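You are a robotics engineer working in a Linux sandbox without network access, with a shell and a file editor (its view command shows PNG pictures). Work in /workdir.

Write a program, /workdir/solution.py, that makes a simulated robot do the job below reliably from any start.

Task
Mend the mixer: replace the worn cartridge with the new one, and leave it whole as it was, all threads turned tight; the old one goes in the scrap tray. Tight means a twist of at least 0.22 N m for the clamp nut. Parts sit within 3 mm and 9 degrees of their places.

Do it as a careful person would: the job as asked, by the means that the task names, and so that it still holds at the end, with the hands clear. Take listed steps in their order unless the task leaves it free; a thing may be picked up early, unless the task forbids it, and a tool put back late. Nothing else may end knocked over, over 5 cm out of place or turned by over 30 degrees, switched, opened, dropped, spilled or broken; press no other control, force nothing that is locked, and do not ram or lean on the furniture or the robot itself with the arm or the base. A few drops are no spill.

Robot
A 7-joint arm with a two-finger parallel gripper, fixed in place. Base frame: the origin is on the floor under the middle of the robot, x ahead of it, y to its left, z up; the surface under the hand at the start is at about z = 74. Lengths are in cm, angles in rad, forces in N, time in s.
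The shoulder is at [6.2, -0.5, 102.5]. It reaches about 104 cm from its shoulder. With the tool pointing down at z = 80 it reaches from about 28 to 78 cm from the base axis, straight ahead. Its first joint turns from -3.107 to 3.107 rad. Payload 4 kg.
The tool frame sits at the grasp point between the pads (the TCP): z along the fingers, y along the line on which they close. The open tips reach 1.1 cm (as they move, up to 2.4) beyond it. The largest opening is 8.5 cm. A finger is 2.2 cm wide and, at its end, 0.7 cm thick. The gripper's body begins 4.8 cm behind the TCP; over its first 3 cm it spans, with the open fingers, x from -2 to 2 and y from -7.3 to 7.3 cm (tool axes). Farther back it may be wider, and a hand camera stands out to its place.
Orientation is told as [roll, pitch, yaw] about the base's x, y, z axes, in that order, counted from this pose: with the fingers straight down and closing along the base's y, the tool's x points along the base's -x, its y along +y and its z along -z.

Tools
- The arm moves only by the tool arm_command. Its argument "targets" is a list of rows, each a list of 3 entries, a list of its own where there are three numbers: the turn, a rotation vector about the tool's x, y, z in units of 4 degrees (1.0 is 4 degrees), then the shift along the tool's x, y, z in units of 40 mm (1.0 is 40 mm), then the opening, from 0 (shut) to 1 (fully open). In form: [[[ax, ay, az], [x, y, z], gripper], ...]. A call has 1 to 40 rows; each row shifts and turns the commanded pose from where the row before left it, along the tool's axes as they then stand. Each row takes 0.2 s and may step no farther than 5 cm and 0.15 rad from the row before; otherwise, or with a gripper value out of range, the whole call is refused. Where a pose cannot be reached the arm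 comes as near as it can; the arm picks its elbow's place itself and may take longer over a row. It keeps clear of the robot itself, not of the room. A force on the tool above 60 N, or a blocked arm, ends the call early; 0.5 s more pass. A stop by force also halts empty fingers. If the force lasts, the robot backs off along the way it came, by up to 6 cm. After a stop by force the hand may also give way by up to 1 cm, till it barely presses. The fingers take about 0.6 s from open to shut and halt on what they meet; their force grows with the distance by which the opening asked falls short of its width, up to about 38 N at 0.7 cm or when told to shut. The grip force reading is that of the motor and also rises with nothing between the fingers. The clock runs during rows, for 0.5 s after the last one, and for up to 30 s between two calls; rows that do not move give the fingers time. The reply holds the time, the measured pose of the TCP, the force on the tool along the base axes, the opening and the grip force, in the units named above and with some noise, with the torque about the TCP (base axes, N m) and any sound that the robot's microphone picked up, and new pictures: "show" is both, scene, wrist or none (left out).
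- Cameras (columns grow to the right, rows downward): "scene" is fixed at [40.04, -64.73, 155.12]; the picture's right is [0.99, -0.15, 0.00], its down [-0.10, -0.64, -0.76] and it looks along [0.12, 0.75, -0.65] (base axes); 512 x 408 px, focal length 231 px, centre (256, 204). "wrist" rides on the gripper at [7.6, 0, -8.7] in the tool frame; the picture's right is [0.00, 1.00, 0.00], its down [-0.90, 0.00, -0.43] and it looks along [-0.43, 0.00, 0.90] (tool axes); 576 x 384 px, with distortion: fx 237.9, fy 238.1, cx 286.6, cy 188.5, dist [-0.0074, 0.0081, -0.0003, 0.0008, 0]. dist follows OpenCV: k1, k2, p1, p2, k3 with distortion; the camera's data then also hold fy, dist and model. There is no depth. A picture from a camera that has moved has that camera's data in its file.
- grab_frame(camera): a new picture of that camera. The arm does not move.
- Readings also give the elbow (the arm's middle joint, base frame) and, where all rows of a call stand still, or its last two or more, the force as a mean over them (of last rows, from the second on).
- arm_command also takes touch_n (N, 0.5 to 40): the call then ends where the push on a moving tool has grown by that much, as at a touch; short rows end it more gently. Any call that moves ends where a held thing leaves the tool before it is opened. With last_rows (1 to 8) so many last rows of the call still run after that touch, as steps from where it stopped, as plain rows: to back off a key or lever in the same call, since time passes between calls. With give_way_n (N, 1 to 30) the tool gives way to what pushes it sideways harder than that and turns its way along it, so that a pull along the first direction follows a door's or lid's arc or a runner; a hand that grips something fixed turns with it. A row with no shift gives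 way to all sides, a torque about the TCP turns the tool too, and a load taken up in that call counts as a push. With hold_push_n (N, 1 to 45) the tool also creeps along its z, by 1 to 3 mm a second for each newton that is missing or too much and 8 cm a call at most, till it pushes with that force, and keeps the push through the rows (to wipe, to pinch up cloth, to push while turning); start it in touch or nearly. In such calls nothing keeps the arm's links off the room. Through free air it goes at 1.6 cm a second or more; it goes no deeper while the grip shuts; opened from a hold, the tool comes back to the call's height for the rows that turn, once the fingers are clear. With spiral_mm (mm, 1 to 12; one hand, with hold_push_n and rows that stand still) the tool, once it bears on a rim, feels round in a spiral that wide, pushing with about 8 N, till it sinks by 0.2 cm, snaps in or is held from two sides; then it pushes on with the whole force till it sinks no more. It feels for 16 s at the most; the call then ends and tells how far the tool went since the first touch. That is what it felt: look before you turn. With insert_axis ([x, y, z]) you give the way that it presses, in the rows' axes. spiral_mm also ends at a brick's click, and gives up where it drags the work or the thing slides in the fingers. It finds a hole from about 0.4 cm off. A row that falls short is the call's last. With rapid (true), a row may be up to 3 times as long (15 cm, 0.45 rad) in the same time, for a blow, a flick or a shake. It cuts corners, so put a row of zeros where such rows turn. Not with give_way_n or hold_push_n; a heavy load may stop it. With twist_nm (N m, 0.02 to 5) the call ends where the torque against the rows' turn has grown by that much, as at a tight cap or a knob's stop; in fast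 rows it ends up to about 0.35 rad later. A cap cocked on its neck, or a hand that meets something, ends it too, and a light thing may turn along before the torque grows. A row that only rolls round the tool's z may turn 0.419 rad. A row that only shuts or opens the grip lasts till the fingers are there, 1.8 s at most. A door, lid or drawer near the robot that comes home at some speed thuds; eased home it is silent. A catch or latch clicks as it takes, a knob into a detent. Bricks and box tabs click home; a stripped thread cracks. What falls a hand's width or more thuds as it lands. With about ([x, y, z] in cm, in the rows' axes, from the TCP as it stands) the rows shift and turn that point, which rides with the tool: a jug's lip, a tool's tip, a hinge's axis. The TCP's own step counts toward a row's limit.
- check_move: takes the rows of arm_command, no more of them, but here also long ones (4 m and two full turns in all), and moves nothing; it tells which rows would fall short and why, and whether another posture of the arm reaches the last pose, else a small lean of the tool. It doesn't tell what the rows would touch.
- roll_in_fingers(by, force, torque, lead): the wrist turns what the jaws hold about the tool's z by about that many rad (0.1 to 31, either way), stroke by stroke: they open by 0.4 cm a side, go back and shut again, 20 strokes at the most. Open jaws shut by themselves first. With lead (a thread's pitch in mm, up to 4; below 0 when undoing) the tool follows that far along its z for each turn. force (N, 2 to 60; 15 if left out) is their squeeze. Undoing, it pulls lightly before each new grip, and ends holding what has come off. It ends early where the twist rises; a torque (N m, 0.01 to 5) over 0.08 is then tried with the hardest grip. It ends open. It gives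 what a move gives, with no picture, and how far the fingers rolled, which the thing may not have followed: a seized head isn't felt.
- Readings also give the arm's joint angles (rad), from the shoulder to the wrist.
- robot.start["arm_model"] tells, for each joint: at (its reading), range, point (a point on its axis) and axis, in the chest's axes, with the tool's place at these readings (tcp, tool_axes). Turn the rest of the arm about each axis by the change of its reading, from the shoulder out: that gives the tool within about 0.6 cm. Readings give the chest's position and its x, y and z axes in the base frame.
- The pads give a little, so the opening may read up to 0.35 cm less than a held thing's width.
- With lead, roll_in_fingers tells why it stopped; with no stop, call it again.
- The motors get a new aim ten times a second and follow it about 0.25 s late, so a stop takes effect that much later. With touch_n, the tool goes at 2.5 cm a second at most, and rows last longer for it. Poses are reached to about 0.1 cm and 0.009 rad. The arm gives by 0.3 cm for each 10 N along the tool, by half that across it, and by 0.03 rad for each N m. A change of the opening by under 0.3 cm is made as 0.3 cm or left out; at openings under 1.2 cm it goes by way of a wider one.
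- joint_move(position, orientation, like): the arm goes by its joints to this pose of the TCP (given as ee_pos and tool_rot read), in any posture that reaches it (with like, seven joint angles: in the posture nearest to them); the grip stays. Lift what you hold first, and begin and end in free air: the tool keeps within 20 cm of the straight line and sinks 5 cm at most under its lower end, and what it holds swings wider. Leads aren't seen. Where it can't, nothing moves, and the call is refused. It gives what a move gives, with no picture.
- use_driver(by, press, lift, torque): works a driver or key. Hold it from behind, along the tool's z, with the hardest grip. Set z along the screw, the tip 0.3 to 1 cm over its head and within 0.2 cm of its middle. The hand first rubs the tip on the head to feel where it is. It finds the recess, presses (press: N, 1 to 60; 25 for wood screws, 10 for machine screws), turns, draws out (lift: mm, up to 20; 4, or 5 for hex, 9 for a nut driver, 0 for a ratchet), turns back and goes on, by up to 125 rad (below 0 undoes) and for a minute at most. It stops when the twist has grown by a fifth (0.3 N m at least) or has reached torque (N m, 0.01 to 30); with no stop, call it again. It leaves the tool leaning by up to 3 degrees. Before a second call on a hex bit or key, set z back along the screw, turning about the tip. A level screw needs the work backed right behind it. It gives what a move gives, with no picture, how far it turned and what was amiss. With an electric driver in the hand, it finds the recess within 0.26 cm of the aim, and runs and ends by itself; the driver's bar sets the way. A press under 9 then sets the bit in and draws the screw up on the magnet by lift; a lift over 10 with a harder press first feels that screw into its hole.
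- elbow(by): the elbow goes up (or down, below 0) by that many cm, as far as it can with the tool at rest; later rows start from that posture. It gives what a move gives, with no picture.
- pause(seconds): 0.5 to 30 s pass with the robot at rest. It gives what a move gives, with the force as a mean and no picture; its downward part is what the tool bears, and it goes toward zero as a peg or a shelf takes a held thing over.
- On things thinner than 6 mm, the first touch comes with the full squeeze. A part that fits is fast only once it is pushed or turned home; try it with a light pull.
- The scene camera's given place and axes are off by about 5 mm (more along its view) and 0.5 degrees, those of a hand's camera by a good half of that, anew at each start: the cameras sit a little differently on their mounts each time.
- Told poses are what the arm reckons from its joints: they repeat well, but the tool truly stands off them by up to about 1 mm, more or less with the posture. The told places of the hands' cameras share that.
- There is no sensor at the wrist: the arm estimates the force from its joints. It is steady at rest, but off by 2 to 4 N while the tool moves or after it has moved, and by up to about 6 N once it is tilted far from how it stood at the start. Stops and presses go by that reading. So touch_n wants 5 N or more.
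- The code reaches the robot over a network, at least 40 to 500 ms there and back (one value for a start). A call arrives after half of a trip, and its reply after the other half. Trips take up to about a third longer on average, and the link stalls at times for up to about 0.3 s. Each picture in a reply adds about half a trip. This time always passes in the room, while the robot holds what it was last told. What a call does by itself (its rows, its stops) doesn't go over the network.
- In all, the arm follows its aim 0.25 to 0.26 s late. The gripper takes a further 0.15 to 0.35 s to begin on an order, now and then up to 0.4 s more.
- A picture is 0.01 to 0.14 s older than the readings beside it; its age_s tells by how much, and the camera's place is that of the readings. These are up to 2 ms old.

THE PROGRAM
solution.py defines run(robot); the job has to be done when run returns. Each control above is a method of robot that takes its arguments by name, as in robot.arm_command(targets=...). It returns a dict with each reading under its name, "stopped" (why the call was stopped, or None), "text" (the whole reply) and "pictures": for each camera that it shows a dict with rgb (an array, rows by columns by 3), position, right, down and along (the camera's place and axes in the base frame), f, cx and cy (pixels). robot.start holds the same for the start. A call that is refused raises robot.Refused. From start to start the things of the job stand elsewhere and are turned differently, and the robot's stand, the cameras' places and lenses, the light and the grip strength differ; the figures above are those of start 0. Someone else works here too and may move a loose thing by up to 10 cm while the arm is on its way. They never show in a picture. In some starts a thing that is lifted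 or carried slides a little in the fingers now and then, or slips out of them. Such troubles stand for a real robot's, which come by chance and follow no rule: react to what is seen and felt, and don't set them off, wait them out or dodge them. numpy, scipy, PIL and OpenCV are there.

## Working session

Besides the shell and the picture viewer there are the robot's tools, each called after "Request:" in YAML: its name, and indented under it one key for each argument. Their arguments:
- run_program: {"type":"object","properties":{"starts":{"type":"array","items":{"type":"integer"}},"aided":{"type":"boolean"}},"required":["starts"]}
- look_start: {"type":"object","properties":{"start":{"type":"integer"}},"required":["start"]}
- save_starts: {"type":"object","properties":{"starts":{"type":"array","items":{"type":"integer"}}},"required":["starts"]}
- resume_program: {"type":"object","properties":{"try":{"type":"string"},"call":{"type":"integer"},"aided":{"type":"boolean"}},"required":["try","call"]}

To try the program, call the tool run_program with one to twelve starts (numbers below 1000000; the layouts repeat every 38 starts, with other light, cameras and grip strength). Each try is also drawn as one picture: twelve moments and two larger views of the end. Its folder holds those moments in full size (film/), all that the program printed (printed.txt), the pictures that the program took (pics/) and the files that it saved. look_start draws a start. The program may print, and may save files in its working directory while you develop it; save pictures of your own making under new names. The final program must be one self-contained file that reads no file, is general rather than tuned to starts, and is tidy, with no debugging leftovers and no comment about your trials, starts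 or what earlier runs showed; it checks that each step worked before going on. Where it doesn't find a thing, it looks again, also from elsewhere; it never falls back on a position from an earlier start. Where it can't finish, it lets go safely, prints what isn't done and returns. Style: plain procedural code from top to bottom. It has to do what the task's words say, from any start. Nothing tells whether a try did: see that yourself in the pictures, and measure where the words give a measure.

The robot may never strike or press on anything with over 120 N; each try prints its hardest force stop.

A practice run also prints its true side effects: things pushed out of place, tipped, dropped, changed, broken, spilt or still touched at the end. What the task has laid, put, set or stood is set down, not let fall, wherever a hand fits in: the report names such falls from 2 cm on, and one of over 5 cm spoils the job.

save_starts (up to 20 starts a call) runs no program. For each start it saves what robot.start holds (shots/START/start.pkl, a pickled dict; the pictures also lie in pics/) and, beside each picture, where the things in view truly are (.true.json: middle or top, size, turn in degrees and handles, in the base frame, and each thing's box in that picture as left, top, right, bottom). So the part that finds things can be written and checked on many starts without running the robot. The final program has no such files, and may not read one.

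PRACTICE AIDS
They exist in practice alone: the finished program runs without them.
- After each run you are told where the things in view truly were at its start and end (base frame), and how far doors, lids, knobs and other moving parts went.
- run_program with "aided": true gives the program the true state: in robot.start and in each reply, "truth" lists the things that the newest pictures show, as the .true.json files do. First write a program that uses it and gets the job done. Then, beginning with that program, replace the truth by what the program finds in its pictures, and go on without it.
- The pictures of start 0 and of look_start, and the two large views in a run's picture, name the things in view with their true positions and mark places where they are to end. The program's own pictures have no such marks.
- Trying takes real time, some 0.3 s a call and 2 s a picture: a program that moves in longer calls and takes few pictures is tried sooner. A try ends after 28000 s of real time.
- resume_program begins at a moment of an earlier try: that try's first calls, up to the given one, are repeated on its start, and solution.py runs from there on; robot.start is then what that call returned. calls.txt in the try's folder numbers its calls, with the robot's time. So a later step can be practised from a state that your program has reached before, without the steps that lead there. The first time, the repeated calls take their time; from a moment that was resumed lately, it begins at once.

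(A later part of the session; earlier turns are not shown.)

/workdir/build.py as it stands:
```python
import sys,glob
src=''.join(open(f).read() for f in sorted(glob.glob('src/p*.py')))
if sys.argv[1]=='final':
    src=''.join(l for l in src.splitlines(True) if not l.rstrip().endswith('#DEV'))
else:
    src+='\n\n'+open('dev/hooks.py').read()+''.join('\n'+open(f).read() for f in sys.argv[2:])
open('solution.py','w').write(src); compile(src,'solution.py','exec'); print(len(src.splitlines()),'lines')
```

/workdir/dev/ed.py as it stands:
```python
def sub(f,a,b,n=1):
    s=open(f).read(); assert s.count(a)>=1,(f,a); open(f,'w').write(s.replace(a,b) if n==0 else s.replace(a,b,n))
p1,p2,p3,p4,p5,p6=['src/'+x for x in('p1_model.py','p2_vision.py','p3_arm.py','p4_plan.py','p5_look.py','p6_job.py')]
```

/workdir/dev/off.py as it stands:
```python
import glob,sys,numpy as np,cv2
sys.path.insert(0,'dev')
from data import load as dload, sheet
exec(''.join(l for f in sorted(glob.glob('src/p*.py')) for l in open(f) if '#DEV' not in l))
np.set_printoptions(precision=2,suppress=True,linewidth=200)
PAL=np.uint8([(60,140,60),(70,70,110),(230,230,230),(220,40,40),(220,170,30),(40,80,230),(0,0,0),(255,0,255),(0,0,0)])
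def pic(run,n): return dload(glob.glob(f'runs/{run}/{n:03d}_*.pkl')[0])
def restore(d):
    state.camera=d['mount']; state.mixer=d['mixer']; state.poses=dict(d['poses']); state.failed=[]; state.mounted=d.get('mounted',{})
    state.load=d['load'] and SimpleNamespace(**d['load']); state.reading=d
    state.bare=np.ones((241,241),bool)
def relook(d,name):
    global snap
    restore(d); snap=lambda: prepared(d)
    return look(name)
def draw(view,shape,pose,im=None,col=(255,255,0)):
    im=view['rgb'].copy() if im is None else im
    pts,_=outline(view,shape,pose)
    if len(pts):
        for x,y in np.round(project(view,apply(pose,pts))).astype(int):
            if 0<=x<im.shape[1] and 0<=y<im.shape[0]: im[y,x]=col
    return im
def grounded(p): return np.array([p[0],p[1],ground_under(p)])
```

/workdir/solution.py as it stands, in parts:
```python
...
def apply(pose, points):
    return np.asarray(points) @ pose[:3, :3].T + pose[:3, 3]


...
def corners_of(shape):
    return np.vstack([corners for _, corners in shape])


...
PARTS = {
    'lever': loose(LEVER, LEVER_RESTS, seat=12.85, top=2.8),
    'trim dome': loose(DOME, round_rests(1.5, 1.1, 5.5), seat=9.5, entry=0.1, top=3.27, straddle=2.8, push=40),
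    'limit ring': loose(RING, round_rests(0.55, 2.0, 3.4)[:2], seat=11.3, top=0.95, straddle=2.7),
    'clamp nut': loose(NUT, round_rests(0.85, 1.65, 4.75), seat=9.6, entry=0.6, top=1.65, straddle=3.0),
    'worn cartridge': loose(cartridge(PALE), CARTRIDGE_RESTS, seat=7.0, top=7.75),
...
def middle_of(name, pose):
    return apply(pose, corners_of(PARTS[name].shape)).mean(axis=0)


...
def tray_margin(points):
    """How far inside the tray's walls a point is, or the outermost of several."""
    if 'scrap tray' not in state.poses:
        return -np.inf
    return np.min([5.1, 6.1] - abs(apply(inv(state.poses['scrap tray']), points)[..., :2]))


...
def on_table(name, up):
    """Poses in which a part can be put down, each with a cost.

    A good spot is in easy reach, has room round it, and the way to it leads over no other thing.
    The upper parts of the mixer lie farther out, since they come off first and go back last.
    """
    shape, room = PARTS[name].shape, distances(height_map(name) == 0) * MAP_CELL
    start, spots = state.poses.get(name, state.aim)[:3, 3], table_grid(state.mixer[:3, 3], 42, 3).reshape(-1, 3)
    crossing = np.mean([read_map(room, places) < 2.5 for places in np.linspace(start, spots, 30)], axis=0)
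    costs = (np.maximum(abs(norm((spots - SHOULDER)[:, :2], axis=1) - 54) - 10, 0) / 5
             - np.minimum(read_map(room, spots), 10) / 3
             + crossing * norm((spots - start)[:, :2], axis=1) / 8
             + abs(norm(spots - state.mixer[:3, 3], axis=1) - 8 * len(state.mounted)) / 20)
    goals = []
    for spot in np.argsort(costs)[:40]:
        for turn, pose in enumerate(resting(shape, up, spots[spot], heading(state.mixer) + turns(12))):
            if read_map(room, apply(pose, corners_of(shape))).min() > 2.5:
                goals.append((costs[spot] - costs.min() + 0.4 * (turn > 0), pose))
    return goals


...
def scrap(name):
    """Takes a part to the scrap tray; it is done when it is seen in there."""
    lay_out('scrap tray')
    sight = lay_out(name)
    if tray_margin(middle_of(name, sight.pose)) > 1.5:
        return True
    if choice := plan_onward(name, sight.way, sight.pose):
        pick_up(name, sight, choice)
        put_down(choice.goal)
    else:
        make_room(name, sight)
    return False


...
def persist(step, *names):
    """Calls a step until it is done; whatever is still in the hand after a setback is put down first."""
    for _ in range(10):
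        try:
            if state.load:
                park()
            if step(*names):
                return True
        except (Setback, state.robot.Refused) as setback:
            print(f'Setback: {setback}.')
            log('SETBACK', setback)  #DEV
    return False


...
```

Request:
run_program:
  starts: [3,7,10,14,19,22,26,29,31,35]
  aided: true

```text
start 3: the program ran to its end; ended at 1142 s after 447 calls; force stops 0; side effects: none; picture: runs/049_start3/film.png
truly, at the start (base frame, cm): new cartridge middle [51.7, 2.5, 77.9], turned 108.0 degrees; mixer lever middle [59.7, 9.0, 88.6], turned -90.0 degrees; trim dome middle [62.5, 9.0, 85.2], turned -90.0 degrees; scrap tray top [60.5, -21.0, 74.4], turned -90.0 degrees
truly, at the end (base frame, cm): mixer lever middle [59.8, 9.1, 88.6], turned -90.0 degrees; trim dome middle [62.5, 9.0, 85.2], turned -92.0 degrees; worn cartridge middle [60.4, -21.0, 78.3], turned -119.0 degrees; scrap tray top [60.5, -21.0, 74.4], turned -89.0 degrees; scrap tray middle [60.5, -21.0, 75.5], turned -89.0 degrees; mixer leaflet middle [85.7, 13.4, 87.3], turned -74.0 degrees
Setback: the lever was let go (test).
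Setback: the clamp nut has slipped.
Setback: the clamp nut was let go (test).
Setback: the lever was let go (test).
Setback: the lever has slipped.
The mixer is mended.

start 7: the program ran to its end; ended at 1796 s after 599 calls; force stops 0; side effects: none; picture: runs/049_start7/film.png
truly, at the start (base frame, cm): new cartridge middle [59.0, -4.3, 77.9], turned -112.0 degrees; mixer lever middle [69.7, 4.0, 88.6], turned -90.0 degrees; trim dome middle [72.5, 4.0, 85.2], turned -90.0 degrees; scrap tray top [70.5, -26.0, 74.4], turned -90.0 degrees
truly, at the end (base frame, cm): mixer lever middle [49.5, -19.8, 75.8], turned -89.0 degrees; trim dome middle [72.5, 4.0, 85.2], turned -90.0 degrees; worn cartridge middle [70.6, -26.1, 78.3], turned -120.0 degrees; scrap tray top [70.5, -26.0, 74.4], turned -90.0 degrees; scrap tray middle [70.5, -26.0, 75.5], turned -90.0 degrees
Setback: the limit ring was let go (test).
Setback: the lever was let go (test).
Setback: the lever was let go (test).
Setback: the lever is not in sight.
Setback: the lever has slipped.
Setback: the lever has slipped.
Not done: fit the lever.

start 10: the program ran to its end; ended at 842 s after 267 calls; force stops 0; side effects: none; picture: runs/049_start10/film.png
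truly, at the start (base frame, cm): new cartridge middle [73.4, 13.8, 77.9], turned 169.0 degrees; mixer lever middle [69.7, 4.0, 88.6], turned -90.0 degrees; trim dome middle [72.5, 4.0, 85.2], turned -90.0 degrees; scrap tray top [61.6, -15.8, 74.4], turned 9.0 degrees; scrap tray middle [61.6, -15.8, 75.5], turned 9.0 degrees
truly, at the end (base frame, cm): mixer lever middle [69.8, 4.1, 88.6], turned -90.0 degrees; trim dome middle [72.5, 4.0, 85.2], turned -90.0 degrees; worn cartridge middle [61.7, -15.9, 78.3], turned -120.0 degrees; scrap tray top [61.6, -15.8, 74.4], turned 9.0 degrees; scrap tray middle [61.6, -15.8, 75.5], turned 9.0 degrees
The mixer is mended.

start 14: the program ran to its end; ended at 1021 s after 378 calls; force stops 0; side effects: none; picture: runs/049_start14/film.png
truly, at the start (base frame, cm): new cartridge middle [65.9, -7.9, 77.9], turned -32.0 degrees; mixer lever middle [59.7, 4.0, 88.6], turned -90.0 degrees; trim dome middle [62.5, 4.0, 85.2], turned -90.0 degrees; scrap tray top [60.5, -26.0, 74.4], turned -90.0 degrees
truly, at the end (base frame, cm): mixer lever middle [59.8, 4.0, 88.6], turned -90.0 degrees; trim dome middle [62.5, 4.0, 85.2], turned -118.0 degrees; worn cartridge middle [60.5, -26.2, 78.3], turned -120.0 degrees; scrap tray top [60.5, -26.0, 74.4], turned -90.0 degrees; scrap tray middle [60.5, -26.0, 75.5], turned -90.0 degrees
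Setback: the trim dome was let go (test).
Setback: the limit ring was let go (test).
Setback: the clamp nut was let go (test).
Setback: the limit ring was let go (test).
Setback: the trim dome was let go (test).
The mixer is mended.

start 19: the program ran to its end; ended at 893 s after 329 calls; force stops 0; side effects: none; picture: runs/049_start19/film.png
truly, at the start (base frame, cm): new cartridge middle [67.1, -8.2, 77.9], turned -84.0 degrees; mixer lever middle [64.7, 4.0, 88.6], turned -90.0 degrees; trim dome middle [67.5, 4.0, 85.2], turned -90.0 degrees; scrap tray top [65.5, -26.0, 74.4], turned -90.0 degrees
truly, at the end (base frame, cm): mixer lever middle [64.8, 4.0, 88.6], turned -90.0 degrees; trim dome middle [67.5, 4.0, 85.2], turned -90.0 degrees; worn cartridge middle [64.5, -26.1, 78.3], turned -120.0 degrees; scrap tray top [65.5, -26.0, 74.4], turned -90.0 degrees
Setback: the lever was let go (test).
Setback: the lever was let go (test).
The mixer is mended.

start 22: the program ran to its end; ended at 1326 s after 512 calls; force stops 0; side effects: none; picture: runs/049_start22/film.png
truly, at the start (base frame, cm): new cartridge middle [61.4, 12.4, 77.9], turned 102.0 degrees; mixer lever middle [69.7, 19.0, 88.6], turned -90.0 degrees; trim dome middle [72.5, 19.0, 85.2], turned -90.0 degrees; scrap tray top [70.5, -11.0, 74.4], turned -90.0 degrees
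truly, at the end (base frame, cm): mixer lever middle [69.8, 19.0, 88.6], turned -90.0 degrees; trim dome middle [72.5, 19.0, 85.2], turned -90.0 degrees; worn cartridge middle [70.6, -11.1, 78.3], turned -90.0 degrees; scrap tray top [70.5, -11.0, 74.4], turned -90.0 degrees
Setback: the lever was let go (test).
Setback: the trim dome was let go (test).
Setback: the limit ring was let go (test).
Setback: the limit ring was let go (test).
Setback: the trim dome was let go (test).
The mixer is mended.

start 26: the program ran to its end; ended at 1692 s after 656 calls; force stops 0; side effects: none; picture: runs/049_start26/film.png
truly, at the start (base frame, cm): new cartridge middle [63.1, 4.8, 77.9], turned -141.0 degrees; mixer lever middle [69.7, 9.0, 88.6], turned -90.0 degrees; trim dome middle [72.5, 9.0, 85.2], turned -90.0 degrees; scrap tray top [73.4, -15.8, 74.4], turned 143.0 degrees
truly, at the end (base frame, cm): mixer lever middle [69.8, 9.0, 88.6], turned -90.0 degrees; trim dome middle [72.5, 9.0, 85.2], turned 19.0 degrees; worn cartridge middle [73.7, -15.6, 78.3], turned -60.0 degrees; scrap tray top [73.4, -15.8, 74.4], turned 143.0 degrees
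Setback: the lever has slipped.
Setback: the trim dome was let go (test).
Setback: the limit ring was let go (test).
Setback: the worn cartridge has not come off.
Setback: the trim dome was let go (test).
Setback: the lever was let go (test).
Setback: the lever was let go (test).
Setback: the lever has slipped.
The mixer is mended.

start 29: the program ran to its end; ended at 1041 s after 418 calls; force stops 0; side effects: mx worn was dropped, not set down; picture: runs/049_start29/film.png
truly, at the start (base frame, cm): new cartridge middle [51.1, -9.3, 77.9], turned 87.0 degrees; mixer lever middle [64.7, -1.0, 88.6], turned -90.0 degrees; trim dome middle [67.5, -1.0, 85.2], turned -90.0 degrees; scrap tray top [56.1, -20.1, 74.4], turned 106.0 degrees
truly, at the end (base frame, cm): new cartridge middle [67.7, -1.0, 84.9], turned -90.0 degrees; mixer lever middle [50.0, 29.0, 75.8], turned -90.0 degrees; clamp nut middle [67.5, -1.0, 84.4], turned -93.0 degrees; trim dome middle [64.5, 22.9, 75.7], turned -90.0 degrees; worn cartridge middle [53.7, -24.3, 76.8], turned -166.0 degrees; scrap tray top [56.0, -20.4, 74.4], turned 106.0 degrees; scrap tray middle [56.0, -20.4, 75.5], turned 106.0 degrees
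Setback: the worn cartridge was let go (test).
Setback: the limit ring was let go (test).
Setback: the limit ring is not in sight.
Setback: the limit ring is not in sight.
Setback: the limit ring is not in sight.
Setback: the limit ring is not in sight.
Setback: the limit ring is not in sight.
Setback: the limit ring is not in sight.
Setback: the limit ring is not in sight.
Setback: the limit ring is not in sight.
Setback: the limit ring is not in sight.
Not done: fit the limit ring, fit the trim dome, fit the lever.

start 31: the program ran to its end; ended at 805 s after 286 calls; force stops 0; side effects: none; picture: runs/049_start31/film.png
truly, at the start (base frame, cm): new cartridge middle [48.2, 6.7, 77.9], turned -16.0 degrees; mixer lever middle [59.7, 14.0, 88.6], turned -90.0 degrees; trim dome middle [62.5, 14.0, 85.2], turned -90.0 degrees; scrap tray top [60.5, -16.0, 74.4], turned -90.0 degrees
truly, at the end (base frame, cm): mixer lever middle [59.8, 14.1, 88.6], turned -90.0 degrees; trim dome middle [62.5, 14.0, 85.2], turned -91.0 degrees; worn cartridge middle [60.6, -16.1, 78.3], turned -120.0 degrees; scrap tray top [60.5, -16.0, 74.4], turned -90.0 degrees; scrap tray middle [60.5, -16.0, 75.5], turned -90.0 degrees
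Setback: the trim dome was let go (test).
The mixer is mended.

start 35: the program ran to its end; ended at 859 s after 314 calls; force stops 0; side effects: none; picture: runs/049_start35/film.png
truly, at the start (base frame, cm): new cartridge middle [78.4, -9.8, 77.9], turned -162.0 degrees; mixer lever middle [69.7, -1.0, 88.6], turned -90.0 degrees; trim dome middle [72.5, -1.0, 85.2], turned -90.0 degrees; scrap tray top [64.7, -23.5, 74.4], turned 154.0 degrees
truly, at the end (base frame, cm): mixer lever middle [69.8, -0.9, 88.6], turned -90.0 degrees; trim dome middle [72.5, -1.0, 85.2], turned -90.0 degrees; worn cartridge middle [64.8, -23.4, 78.3], turned -60.0 degrees; scrap tray top [64.7, -23.5, 74.4], turned 154.0 degrees; scrap tray middle [64.7, -23.5, 75.5], turned 154.0 degrees
Setback: the clamp nut was let go (test).
Setback: the clamp nut was let go (test).
The mixer is mended.
```

```bash
cd /workdir && grep -v "^      \.\|way \[" runs/049_start29/log.txt | sed -n '/DROP worn/,$p' | cut -c1-150 | head -50; echo; grep -v "^      \.\|way \[" runs/049_start7/log.txt | sed -n '/DROP lever/,$p' | cut -c1-150 | head -90
```

```text
DROP worn cartridge [-11.2 -19.2  19.6] w 2.18
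SETBACK the worn cartridge was let go (test)
SIGHT scrap tray merit 0.54 up [0. 0. 1.] [ 56.18 -20.47] err [ 0.18 -0.07  0.  ] yaw err -88.5 true tilt 0
   felt top worn cartridge 0 -0.56
SIGHT worn cartridge merit 0.67 up [1. 0. 0.] [ 56.29 -21.37] err [-0.06  0.1  -0.5 ] yaw err 120.9 true tilt 78
SIGHT new cartridge merit 0.83 up [0. 0. 1.] [51.29 -9.38] err [ 0.04 -0.08 -0.02] yaw err 0.8 true tilt 0
PLAN new cartridge [51.29 -9.38 81.85  1.53  0.    0.  ] -> [67.55 -0.98 88.85  4.71 -0.    0.  ]
   hover share 0.92
   early touch 2.67
   entry new cartridge 2.67
   pushed 0.07
   felt top new cartridge 30 0.0
SIGHT clamp nut merit 0.89 up [0. 0. 1.] [61.6 11. ] err [ 0.1   0.   -0.07] yaw err -0.0 true tilt 0
PLAN clamp nut [61.6  11.   76.5   3.14  0.    0.  ] -> [67.55 -0.98 86.1   3.14  0.    0.  ]
   hover share 0.87
   early touch 1.17
   entry clamp nut 1.17
   after spiral 0.65
   felt top clamp nut 8 0.06
SIGHT limit ring merit 0.91 up [0. 0. 1.] [52.62 10.96] err [ 0.02  0.06 -0.02] yaw err 0.1 true tilt 0
PLAN limit ring [52.62 10.96 76.55  3.14  0.    0.  ] -> [67.55 -0.98 87.85  3.14  0.    0.  ]
   hover share 0.94
DROP limit ring [-0.  -0.  19.5] w 4.56
SETBACK the limit ring was let go (test)
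   felt top limit ring 0 -0.59
SIGHT limit ring merit 0.00 up [0. 0. 1.] [50.23 -8.81] 
SETBACK the limit ring is not in sight
   felt top limit ring 0 -0.56
SIGHT limit ring merit 0.00 up [0. 0. 1.] [50.22 -8.81] 
SETBACK the limit ring is not in sight
   felt top limit ring 0 -0.59
SIGHT limit ring merit 0.00 up [0. 0. 1.] [50.23 -8.81] 
SETBACK the limit ring is not in sight
   felt top limit ring 0 -0.59
SIGHT limit ring merit 0.00 up [0. 0. 1.] [50.22 -8.8 ] 
SETBACK the limit ring is not in sight
   felt top limit ring 0 -0.65
SIGHT limit ring merit 0.00 up [0. 0. 1.] [50.25 -8.81] 
SETBACK the limit ring is not in sight
   felt top limit ring 0 -0.65
SIGHT limit ring merit 0.00 up [0. 0. 1.] [50.22 -8.8 ] 
SETBACK the limit ring is not in sight
   felt top limit ring 0 -0.7
SIGHT limit ring merit 0.00 up [0. 0. 1.] [50.24 -8.8 ] 
SETBACK the limit ring is not in sight
   felt top limit ring 0 -0.55
SIGHT limit ring merit 0.00 up [0. 0. 1.] [50.23 -8.8 ] 
SETBACK the limit ring is not in sight
   felt top limit ring 0 -0.62
SIGHT limit ring merit 0.00 up [0. 0. 1.] [50.23 -8.81] 

DROP lever [-9.9 20.  19.5] w 5.15
SETBACK the lever was let go (test)
   felt top lever 0 -0.5
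SIGHT lever merit 0.76 up [-0.08  0.   -1.  ] [54.39 20.49] err [-0.01  0.09  0.1 ] yaw err -179.5 true tilt 175
PLAN lever [53.91 19.27 77.39  1.25 -0.79  0.  ] -> [51.44 28.58 77.26  1.65  0.79 -0.  ]
   hover share 0.69
   carrying height lever 7.0
   put down lever -0.02
SIGHT lever merit 0.45 up [0.13 0.99 0.  ] [51.23 27.97] err [-0.02  0.11  0.01] yaw err -89.6 true tilt 90
SIGHT lever merit 0.05 up [ 0.13 -0.99  0.  ] [33.17 37.59] err [-16.78   8.6    0.01] yaw err 6.1 true tilt 90
SIGHT lever merit 0.06 up [-0.08  0.   -1.  ] [83.69 -8.43] err [ 36.9  -36.72  -0.2 ] yaw err 38.4 true tilt 90
SIGHT lever merit 0.09 up [0. 0. 1.] [26.55 61.82] err [-22.07  33.01   0.11] yaw err -1.3 true tilt 90
SIGHT lever merit 0.09 up [ 0.13 -0.99  0.  ] [24.27 57.93] err [-22.46  34.4    0.01] yaw err 175.1 true tilt 90
SIGHT lever merit 0.04 up [0.13 0.99 0.  ] [23.31 18.94] err [-27.83  -5.25   0.01] yaw err -160.3 true tilt 90
SIGHT lever merit 0.01 up [-0.08  0.   -1.  ] [70.49  9.08] err [ 24.61 -17.87  -0.2 ] yaw err 71.5 true tilt 90
PLAN lever [47.14 25.07 76.72  3.3   0.    0.  ] -> [ 47.92 -20.14  78.44   3.11  -0.3    1.11]
   hover share 0.63
   carrying height lever 7.0
DROP lever [-24.9  -7.2   7. ] w 1.79
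SETBACK the lever was let go (test)
   felt top lever 0 -0.71
SIGHT lever merit 0.06 up [-0.08  0.   -1.  ] [30.  37.8] err [-10.24  48.16   0.1 ] yaw err -43.7 true tilt 175
SIGHT lever merit 0.75 up [-0.08  0.   -1.  ] [ 42.46 -15.23] err [ 0.13 -0.05  0.1 ] yaw err -179.4 true tilt 175
PLAN lever [ 41.67 -15.95  77.59   0.8   -0.61   0.  ] -> [61.01 33.52 77.01  5.31  0.96  0.  ]
   hover share 0.64
   carrying height lever 7.0
   put down lever -0.03
SIGHT lever merit 0.29 up [0.13 0.99 0.  ] [60.19 33.56] err [-0.55 -0.71  0.01] yaw err -89.5 true tilt 90
SIGHT lever merit 0.06 up [ 0.13 -0.99  0.  ] [33.18 37.64] err [-30.33  -2.36   0.01] yaw err 157.9 true tilt 90
SIGHT lever merit 0.03 up [0.13 0.99 0.  ] [ 78.45 -12.54] err [ 19.33 -48.83   0.01] yaw err -137.5 true tilt 90
SIGHT lever merit 0.14 up [0.13 0.99 0.  ] [27.03 57.  ] err [-34.79  23.06   0.01] yaw err -69.0 true tilt 90
SIGHT lever merit 0.14 up [0.13 0.99 0.  ] [26.23 57.51] err [-35.06  23.46   0.01] yaw err -78.9 true tilt 90
SIGHT lever merit 0.05 up [-0.08  0.   -1.  ] [20.92 19.76] err [-42.71 -19.8   -0.2 ] yaw err 120.0 true tilt 90
SIGHT lever merit 0.01 up [-0.08  0.   -1.  ] [70.93  9.8 ] err [ 11.21 -28.68  -0.2 ] yaw err -149.0 true tilt 90
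SETBACK the lever is not in sight
UNWIND [-2.742, -0.813, -2.358, 1.161, -0.545, 1.372, 1.894]
   felt top lever 0 -0.65
SIGHT lever merit 0.40 up [0.13 0.99 0.  ] [60.78 34.33] err [0.11 0.02 0.01] yaw err -91.0 true tilt 90
SIGHT lever merit 0.07 up [-0.08  0.   -1.  ] [30.08 37.41] err [-32.09  -2.53  -0.2 ] yaw err 150.6 true tilt 90
SIGHT lever merit 0.02 up [ 0.13 -0.99  0.  ] [78.07 -9.23] err [ 18.75 -47.67   0.01] yaw err -112.8 true tilt 90
SIGHT lever merit 0.02 up [0.13 0.99 0.  ] [30.72 50.53] err [-31.2   10.26   0.01] yaw err 122.7 true tilt 90
SIGHT lever merit 0.01 up [0.13 0.99 0.  ] [ 35.66 -17.42] err [-28.73 -52.21   0.01] yaw err -18.8 true tilt 90
SIGHT lever merit 0.03 up [-0.08  0.   -1.  ] [21.08 19.36] err [-42.92 -19.93  -0.2 ] yaw err 110.5 true tilt 90
SIGHT lever merit 0.01 up [0.13 0.99 0.  ] [69.12  8.39] err [  9.96 -29.66   0.81] yaw err -169.5 true tilt 90
PLAN lever [63.07 38.8  76.72  3.79  0.    0.  ] -> [63.59 36.07 78.44  3.64  0.3  -1.11]
   hover share 0.47
   carrying height lever 7.0
   put down lever -0.05
SIGHT lever merit 0.75 up [0. 0. 1.] [60.27 33.62] err [ 0.08  0.07 -0.1 ] yaw err -0.7 true tilt 0
SHIFT lever 4.0
PLAN lever [60.27 33.62 76.81  3.62  0.    0.  ] -> [51.55 28.07 76.81  4.19  0.    0.  ]
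   hover share 0.7
   carrying height lever 7.0
SETBACK the lever has slipped
   felt top lever 0 -0.65
SIGHT lever merit 0.61 up [0. 0. 1.] [59.48 33.26] err [ 0.03  0.02 -0.1 ] yaw err -0.4 true tilt 0
SHIFT lever 4.0
PLAN lever [59.48 33.26 76.81  3.8   0.    0.  ] -> [51.55 28.07 76.81  4.19 -0.    0.  ]
   hover share 0.66
   carrying height lever 7.0
   put down lever -0.0
SIGHT lever merit 0.77 up [0. 0. 1.] [51.58 28.17] err [ 0.05  0.12 -0.1 ] yaw err -0.3 true tilt 0
PLAN lever [51.58 28.17 76.81  1.04  0.    0.  ] -> [72.55  4.07 89.65  3.14 -0.   -0.  ]
   hover share 0.72
SETBACK the lever has slipped
   felt top lever 0 -0.6
SIGHT lever merit 0.06 up [ 0.13 -0.99  0.  ] [33.13 38.63] err [-10.07  26.22   0.01] yaw err -49.9 true tilt 90
SIGHT lever merit 0.41 up [0.13 0.99 0.  ] [41.73 12.88] err [-0.05  0.2   0.01] yaw err -88.1 true tilt 90
SIGHT lever merit 0.03 up [ 0.13 -0.99  0.  ] [ 79.61 -17.4 ] err [ 36.29 -29.75   0.01] yaw err -52.4 true tilt 90
SIGHT lever merit 0.02 up [0.45 0.   0.89] [33.01 64.42] err [-11.3   57.01  -0.43] yaw err 171.2 true tilt 90
SIGHT lever merit 0.03 up [0.13 0.99 0.  ] [ 32.   -13.98] err [ -9.75 -20.3    0.01] yaw err 87.0 true tilt 90
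SIGHT lever merit 0.02 up [0.13 0.99 0.  ] [28.46 66.56] err [-11.23  59.35   0.01] yaw err 45.9 true tilt 90
SIGHT lever merit 0.03 up [0.13 0.99 0.  ] [20.24 19.87] err [-22.56   7.32   0.01] yaw err -106.5 true tilt 90
SIGHT lever merit 0.01 up [-0.08  0.   -1.  ] [69.15  9.35] err [29.97 -0.95 -0.2 ] yaw err 15.6 true tilt 90
PLAN lever [42.06  7.87 76.72  4.32  0.    0.  ] -> [ 47.92 -20.14  78.44   3.11  -0.3    1.11]
   hover share 0.5
   carrying height lever 7.0
   put down lever -0.18
```

View /workdir/runs/049_start29/film.png

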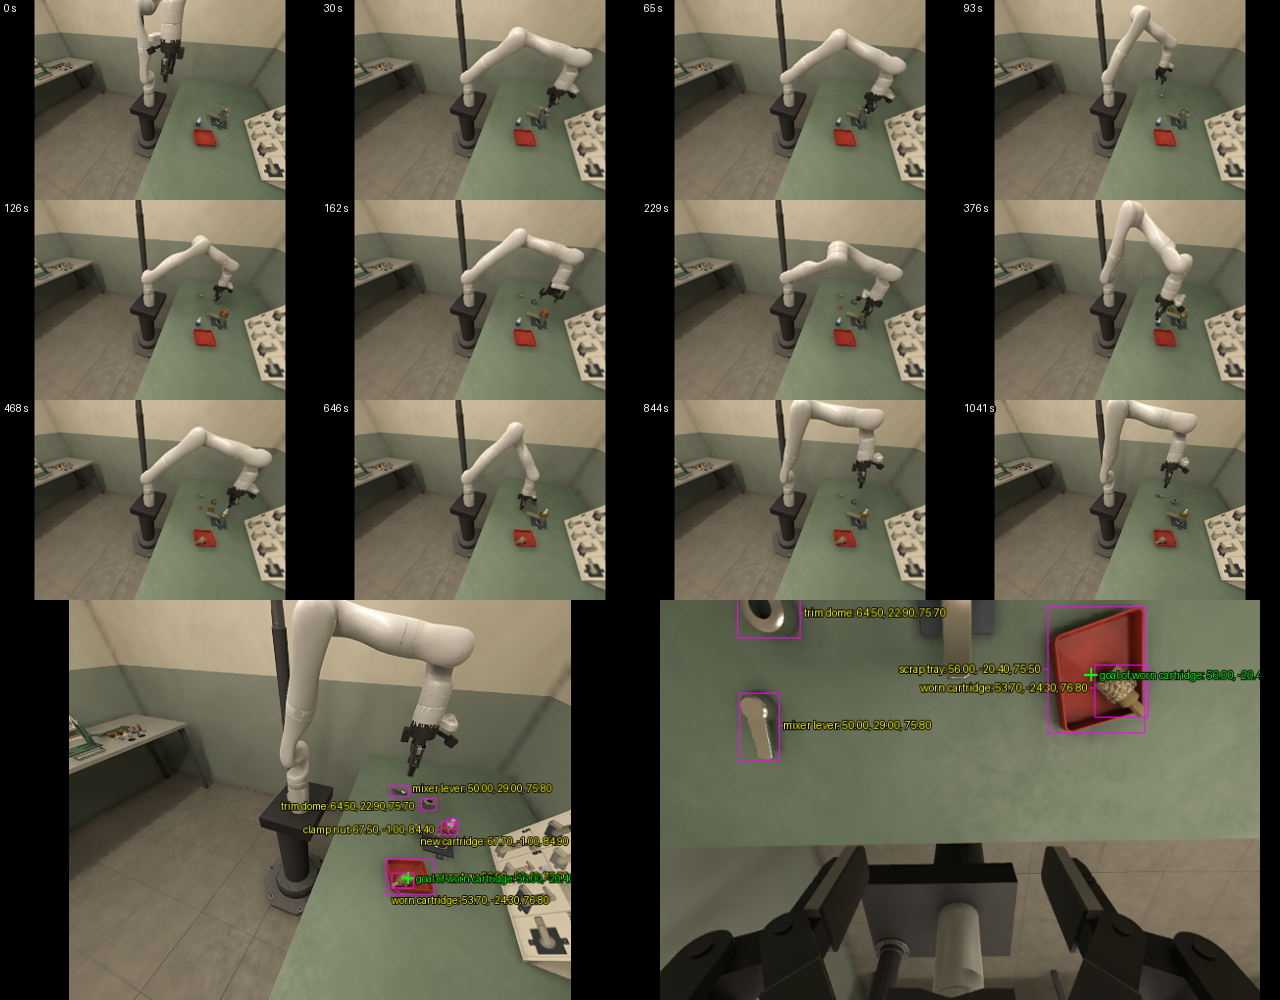

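```bash
cd /workdir && python - <<'E'
exec(open('dev/ed.py').read())
sub(p6,'''it is done when it is seen in there."""''','''it is done when it is seen wholly within the tray's walls."""''')
sub(p6,'tray_margin(middle_of(name, sight.pose)) > 1.5','tray_margin(apply(sight.pose, corners_of(PARTS[name].shape))) > 0')
sub(p6,'for _ in range(10):','for _ in range(16):')
sub(p4,'+ crossing * norm((spots - start)[:, :2], axis=1) / 8','+ (crossing + 0.15) * norm((spots - start)[:, :2], axis=1) / 8')
sub(p4,'and the way to it leads over no other thing.','and the way to it is short and leads over no other thing.')
E
export OMP_NUM_THREADS=1; python dev/mc.py 3 042_start5027,042_start5038,042_start7005,045_start7000,045_start26; python build.py final && rm -rf dev/src_050 && cp -r src dev/src_050 && md5sum solution.py && awk 'length>120' solution.py; grep -n "log\b\|log(\|DEV\|truth\|open(" solution.py; python -m pyflakes solution.py 2>&1 | head
```

```text
042_start5027 {'scrap tr': [7, -11], 'new cart': [-17, -13], 'lever': [-15, -30], 'trim dom': [-12, 21], 'limit ri': [-18, 9], 'clamp nu': [0, 18]}
042_start5038 {'scrap tr': [-2, -30], 'new cart': [-11, -7], 'lever': [-27, 15], 'trim dom': [-12, 15], 'limit ri': [-3, -15], 'clamp nu': [-24, 0]}
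042_start7005 {'scrap tr': [2, -19], 'new cart': [-9, -6], 'lever': [-15, 27], 'trim dom': [0, 24], 'limit ri': [-12, 15], 'clamp nu': [6, 12]}
045_start7000 {'scrap tr': [-11, -11], 'new cart': [3, -16], 'lever': [-27, 15], 'trim dom': [-12, 15], 'limit ri': [-24, 3], 'clamp nu': [-3, -30]}
045_start26 {'scrap tr': [1, -25], 'new cart': [-9, -4], 'lever': [-18, -27], 'trim dom': [-12, 21], 'limit ri': [-21, 9], 'clamp nu': [-15, -15]}
Counter({'ok': 71, 's': 4})
1240 lines
0a4d722d7576e9742c8933d81ba5860c  solution.py
29:# log(red / green) and log(blue / green) of each colour, once the table's green is scaled to grey
202:    light = np.log(smooth / table + 0.04)
python3.13: No module named pyflakes
```

Request:
run_program:
  starts: [8000,8001,8002,8003,8004,8005,8006,8007,8008,8009,8010,8011]

```text
start 8000: the program ran to its end; ended at 727 s after 268 calls; force stops 0; side effects: none; picture: runs/050_start8000/film.png
truly, at the start (base frame, cm): new cartridge middle [9.0, -48.7, 77.9], turned -100.0 degrees; mixer lever middle [19.0, -54.7, 88.6], turned 180.0 degrees; trim dome middle [19.0, -57.5, 85.2], turned 180.0 degrees; scrap tray top [4.0, -63.0, 74.4], turned 57.0 degrees
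truly, at the end (base frame, cm): mixer lever middle [19.0, -54.8, 88.6], turned -180.0 degrees; trim dome middle [19.0, -57.5, 85.2], turned 180.0 degrees; worn cartridge middle [4.1, -62.9, 78.3], turned -151.0 degrees; scrap tray top [4.0, -63.0, 74.4], turned 57.0 degrees; scrap tray middle [4.0, -63.0, 75.5], turned 57.0 degrees
The mixer is mended.

start 8001: the program ran to its end; ended at 973 s after 363 calls; force stops 0; side effects: none; picture: runs/050_start8001/film.png
truly, at the start (base frame, cm): new cartridge middle [77.0, -4.4, 77.9], turned 147.0 degrees; mixer lever middle [59.7, 4.0, 88.6], turned -90.0 degrees; trim dome middle [62.5, 4.0, 85.2], turned -90.0 degrees; scrap tray top [60.9, -14.9, 74.4], turned 72.0 degrees
truly, at the end (base frame, cm): mixer lever middle [59.8, 4.0, 88.6], turned -90.0 degrees; trim dome middle [62.5, 4.0, 85.2], turned -91.0 degrees; worn cartridge middle [61.0, -14.9, 78.3], turned -120.0 degrees; scrap tray top [60.9, -14.9, 74.4], turned 72.0 degrees; scrap tray middle [60.9, -14.9, 75.5], turned 72.0 degrees
Setback: the trim dome does not go in.
Setback: the lever has slipped.
Setback: the lever is no longer where it was.
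Setback: the lever has slipped.
The mixer is mended.

start 8002: the program ran to its end; ended at 818 s after 267 calls; force stops 0; side effects: none; picture: runs/050_start8002/film.png
truly, at the start (base frame, cm): new cartridge middle [61.4, 12.4, 77.9], turned 102.0 degrees; mixer lever middle [69.7, 19.0, 88.6], turned -90.0 degrees; trim dome middle [72.5, 19.0, 85.2], turned -90.0 degrees; scrap tray top [70.5, -11.0, 74.4], turned -90.0 degrees
truly, at the end (base frame, cm): mixer lever middle [69.8, 19.0, 88.6], turned -90.0 degrees; trim dome middle [72.5, 19.0, 85.2], turned -90.0 degrees; worn cartridge middle [70.6, -11.0, 78.3], turned -90.0 degrees; scrap tray top [70.5, -11.0, 74.4], turned -90.0 degrees
The mixer is mended.

start 8003: the program ran to its end; ended at 835 s after 282 calls; force stops 0; side effects: none; picture: runs/050_start8003/film.png
truly, at the start (base frame, cm): new cartridge middle [71.7, -1.0, 77.9], turned 87.0 degrees; mixer lever middle [69.7, 9.0, 88.6], turned -90.0 degrees; trim dome middle [72.5, 9.0, 85.2], turned -90.0 degrees; scrap tray top [61.9, -13.3, 74.4], turned -17.0 degrees
truly, at the end (base frame, cm): mixer lever middle [69.8, 9.0, 88.6], turned -90.0 degrees; trim dome middle [72.5, 9.0, 85.2], turned -90.0 degrees; worn cartridge middle [62.3, -13.2, 78.3], turned -60.0 degrees; scrap tray top [61.9, -13.3, 74.4], turned -17.0 degrees; scrap tray middle [61.9, -13.3, 75.5], turned -17.0 degrees
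Setback: the worn cartridge has not come off.
The mixer is mended.

start 8004: the program ran to its end; ended at 789 s after 266 calls; force stops 0; side effects: none; picture: runs/050_start8004/film.png
truly, at the start (base frame, cm): new cartridge middle [61.4, -17.2, 77.9], turned -131.0 degrees; mixer lever middle [64.7, -1.0, 88.6], turned -90.0 degrees; trim dome middle [67.5, -1.0, 85.2], turned -90.0 degrees; scrap tray top [65.5, -31.0, 74.4], turned -90.0 degrees
truly, at the end (base frame, cm): mixer lever middle [64.8, -1.0, 88.6], turned -90.0 degrees; trim dome middle [67.5, -1.0, 85.2], turned -90.0 degrees; worn cartridge middle [65.5, -31.0, 78.3], turned -120.0 degrees; scrap tray top [65.5, -31.0, 74.4], turned -90.0 degrees
The mixer is mended.

start 8005: the program ran to its end; ended at 803 s after 267 calls; force stops 0; side effects: none; picture: runs/050_start8005/film.png
truly, at the start (base frame, cm): new cartridge middle [49.1, -47.5, 77.9], turned 135.0 degrees; mixer lever middle [38.0, -53.6, 88.6], turned -135.0 degrees; trim dome middle [40.0, -55.5, 85.2], turned -135.0 degrees; scrap tray top [23.8, -59.7, 74.4], turned -116.0 degrees
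truly, at the end (base frame, cm): mixer lever middle [38.0, -53.6, 88.6], turned -135.0 degrees; trim dome middle [40.0, -55.5, 85.2], turned -135.0 degrees; worn cartridge middle [23.7, -59.9, 78.3], turned -165.0 degrees; scrap tray top [23.8, -59.7, 74.4], turned -116.0 degrees; scrap tray middle [23.8, -59.7, 75.5], turned -116.0 degrees
The mixer is mended.

start 8006: the program ran to its end; ended at 797 s after 286 calls; force stops 0; side effects: none; picture: runs/050_start8006/film.png
truly, at the start (base frame, cm): new cartridge middle [63.1, 4.9, 77.9], turned -141.0 degrees; mixer lever middle [69.7, 9.0, 88.6], turned -90.0 degrees; trim dome middle [72.5, 9.0, 85.2], turned -90.0 degrees; scrap tray top [73.4, -15.8, 74.4], turned 143.0 degrees
truly, at the end (base frame, cm): mixer lever middle [69.8, 9.0, 88.6], turned -90.0 degrees; trim dome middle [72.5, 9.0, 85.2], turned -91.0 degrees; worn cartridge middle [73.4, -15.9, 78.3], turned -90.0 degrees; scrap tray top [73.4, -15.8, 74.4], turned 143.0 degrees
The mixer is mended.

start 8007: the program ran to its end; ended at 926 s after 328 calls; force stops 0; side effects: none; picture: runs/050_start8007/film.png
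truly, at the start (base frame, cm): new cartridge middle [60.8, 0.6, 77.9], turned 57.0 degrees; mixer lever middle [59.7, 14.0, 88.6], turned -90.0 degrees; trim dome middle [62.5, 14.0, 85.2], turned -90.0 degrees; scrap tray top [60.5, -16.0, 74.4], turned -90.0 degrees
truly, at the end (base frame, cm): mixer lever middle [59.8, 14.0, 88.6], turned -90.0 degrees; trim dome middle [62.5, 14.0, 85.2], turned -90.0 degrees; worn cartridge middle [60.7, -16.0, 78.3], turned -120.0 degrees; scrap tray top [60.5, -16.0, 74.4], turned -90.0 degrees; scrap tray middle [60.5, -16.0, 75.5], turned -90.0 degrees
Setback: the lever has slipped.
Setback: the lever does not go in.
The mixer is mended.

start 8008: the program ran to its end; ended at 868 s after 279 calls; force stops 0; side effects: none; picture: runs/050_start8008/film.png
truly, at the start (base frame, cm): new cartridge middle [57.3, -5.6, 77.9], turned -6.0 degrees; mixer lever middle [64.7, 4.0, 88.6], turned -90.0 degrees; trim dome middle [67.5, 4.0, 85.2], turned -90.0 degrees; scrap tray top [65.5, -26.0, 74.4], turned -90.0 degrees
truly, at the end (base frame, cm): mixer lever middle [64.8, 4.1, 88.6], turned -90.0 degrees; trim dome middle [67.5, 4.0, 85.2], turned -87.0 degrees; worn cartridge middle [65.5, -26.0, 78.3], turned -120.0 degrees; scrap tray top [65.5, -26.0, 74.4], turned -90.0 degrees
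Setback: the trim dome is no longer where it was.
The mixer is mended.

start 8009: the program ran to its end; ended at 898 s after 305 calls; force stops 0; side effects: none; picture: runs/050_start8009/film.png
truly, at the start (base frame, cm): new cartridge middle [51.1, -9.3, 77.9], turned 87.0 degrees; mixer lever middle [64.7, -1.0, 88.6], turned -90.0 degrees; trim dome middle [67.5, -1.0, 85.2], turned -90.0 degrees; scrap tray top [56.1, -20.1, 74.4], turned 106.0 degrees
truly, at the end (base frame, cm): mixer lever middle [64.8, -1.0, 88.6], turned -90.0 degrees; trim dome middle [67.5, -1.0, 85.2], turned -90.0 degrees; worn cartridge middle [56.4, -20.2, 78.3], turned -120.0 degrees; scrap tray top [56.1, -20.1, 74.4], turned 106.0 degrees; scrap tray middle [56.1, -20.1, 75.5], turned 106.0 degrees
Setback: the fingers have missed the limit ring.
The mixer is mended.

start 8010: the program ran to its end; ended at 751 s after 276 calls; force stops 0; side effects: none; picture: runs/050_start8010/film.png
truly, at the start (base frame, cm): new cartridge middle [41.4, -13.4, 77.9], turned -29.0 degrees; mixer lever middle [59.7, 4.0, 88.6], turned -90.0 degrees; trim dome middle [62.5, 4.0, 85.2], turned -90.0 degrees; scrap tray top [67.7, -16.1, 74.4], turned -178.0 degrees
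truly, at the end (base frame, cm): mixer lever middle [59.8, 4.0, 88.6], turned -90.0 degrees; trim dome middle [62.5, 4.0, 85.2], turned -91.0 degrees; worn cartridge middle [67.9, -16.2, 78.3], turned -150.0 degrees; scrap tray top [67.7, -16.1, 74.4], turned -178.0 degrees; scrap tray middle [67.7, -16.1, 75.5], turned -178.0 degrees
The mixer is mended.

start 8011: the program ran to its end; ended at 844 s after 298 calls; force stops 0; side effects: none; picture: runs/050_start8011/film.png
truly, at the start (base frame, cm): new cartridge middle [48.2, 6.7, 77.9], turned -16.0 degrees; mixer lever middle [59.7, 14.0, 88.6], turned -90.0 degrees; trim dome middle [62.5, 14.0, 85.2], turned -90.0 degrees; scrap tray top [60.5, -16.0, 74.4], turned -90.0 degrees; scrap tray middle [60.5, -16.0, 75.5], turned -90.0 degrees
truly, at the end (base frame, cm): mixer lever middle [59.8, 14.0, 88.6], turned -90.0 degrees; trim dome middle [62.5, 14.0, 85.2], turned -91.0 degrees; worn cartridge middle [60.6, -16.1, 78.3], turned -120.0 degrees; scrap tray top [60.5, -16.0, 74.4], turned -90.0 degrees; scrap tray middle [60.5, -16.0, 75.5], turned -90.0 degrees
Setback: the lever has slipped.
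Setback: the clamp nut has slipped.
The mixer is mended.
```

```bash
cd /workdir && md5sum solution.py && wc -l solution.py && ls runs | tail -15
```

```text
0a4d722d7576e9742c8933d81ba5860c  solution.py
1240 solution.py
049_start31
049_start35
049_start7
050_start8000
050_start8001
050_start8002
050_start8003
050_start8004
050_start8005
050_start8006
050_start8007
050_start8008
050_start8009
050_start8010
050_start8011
```

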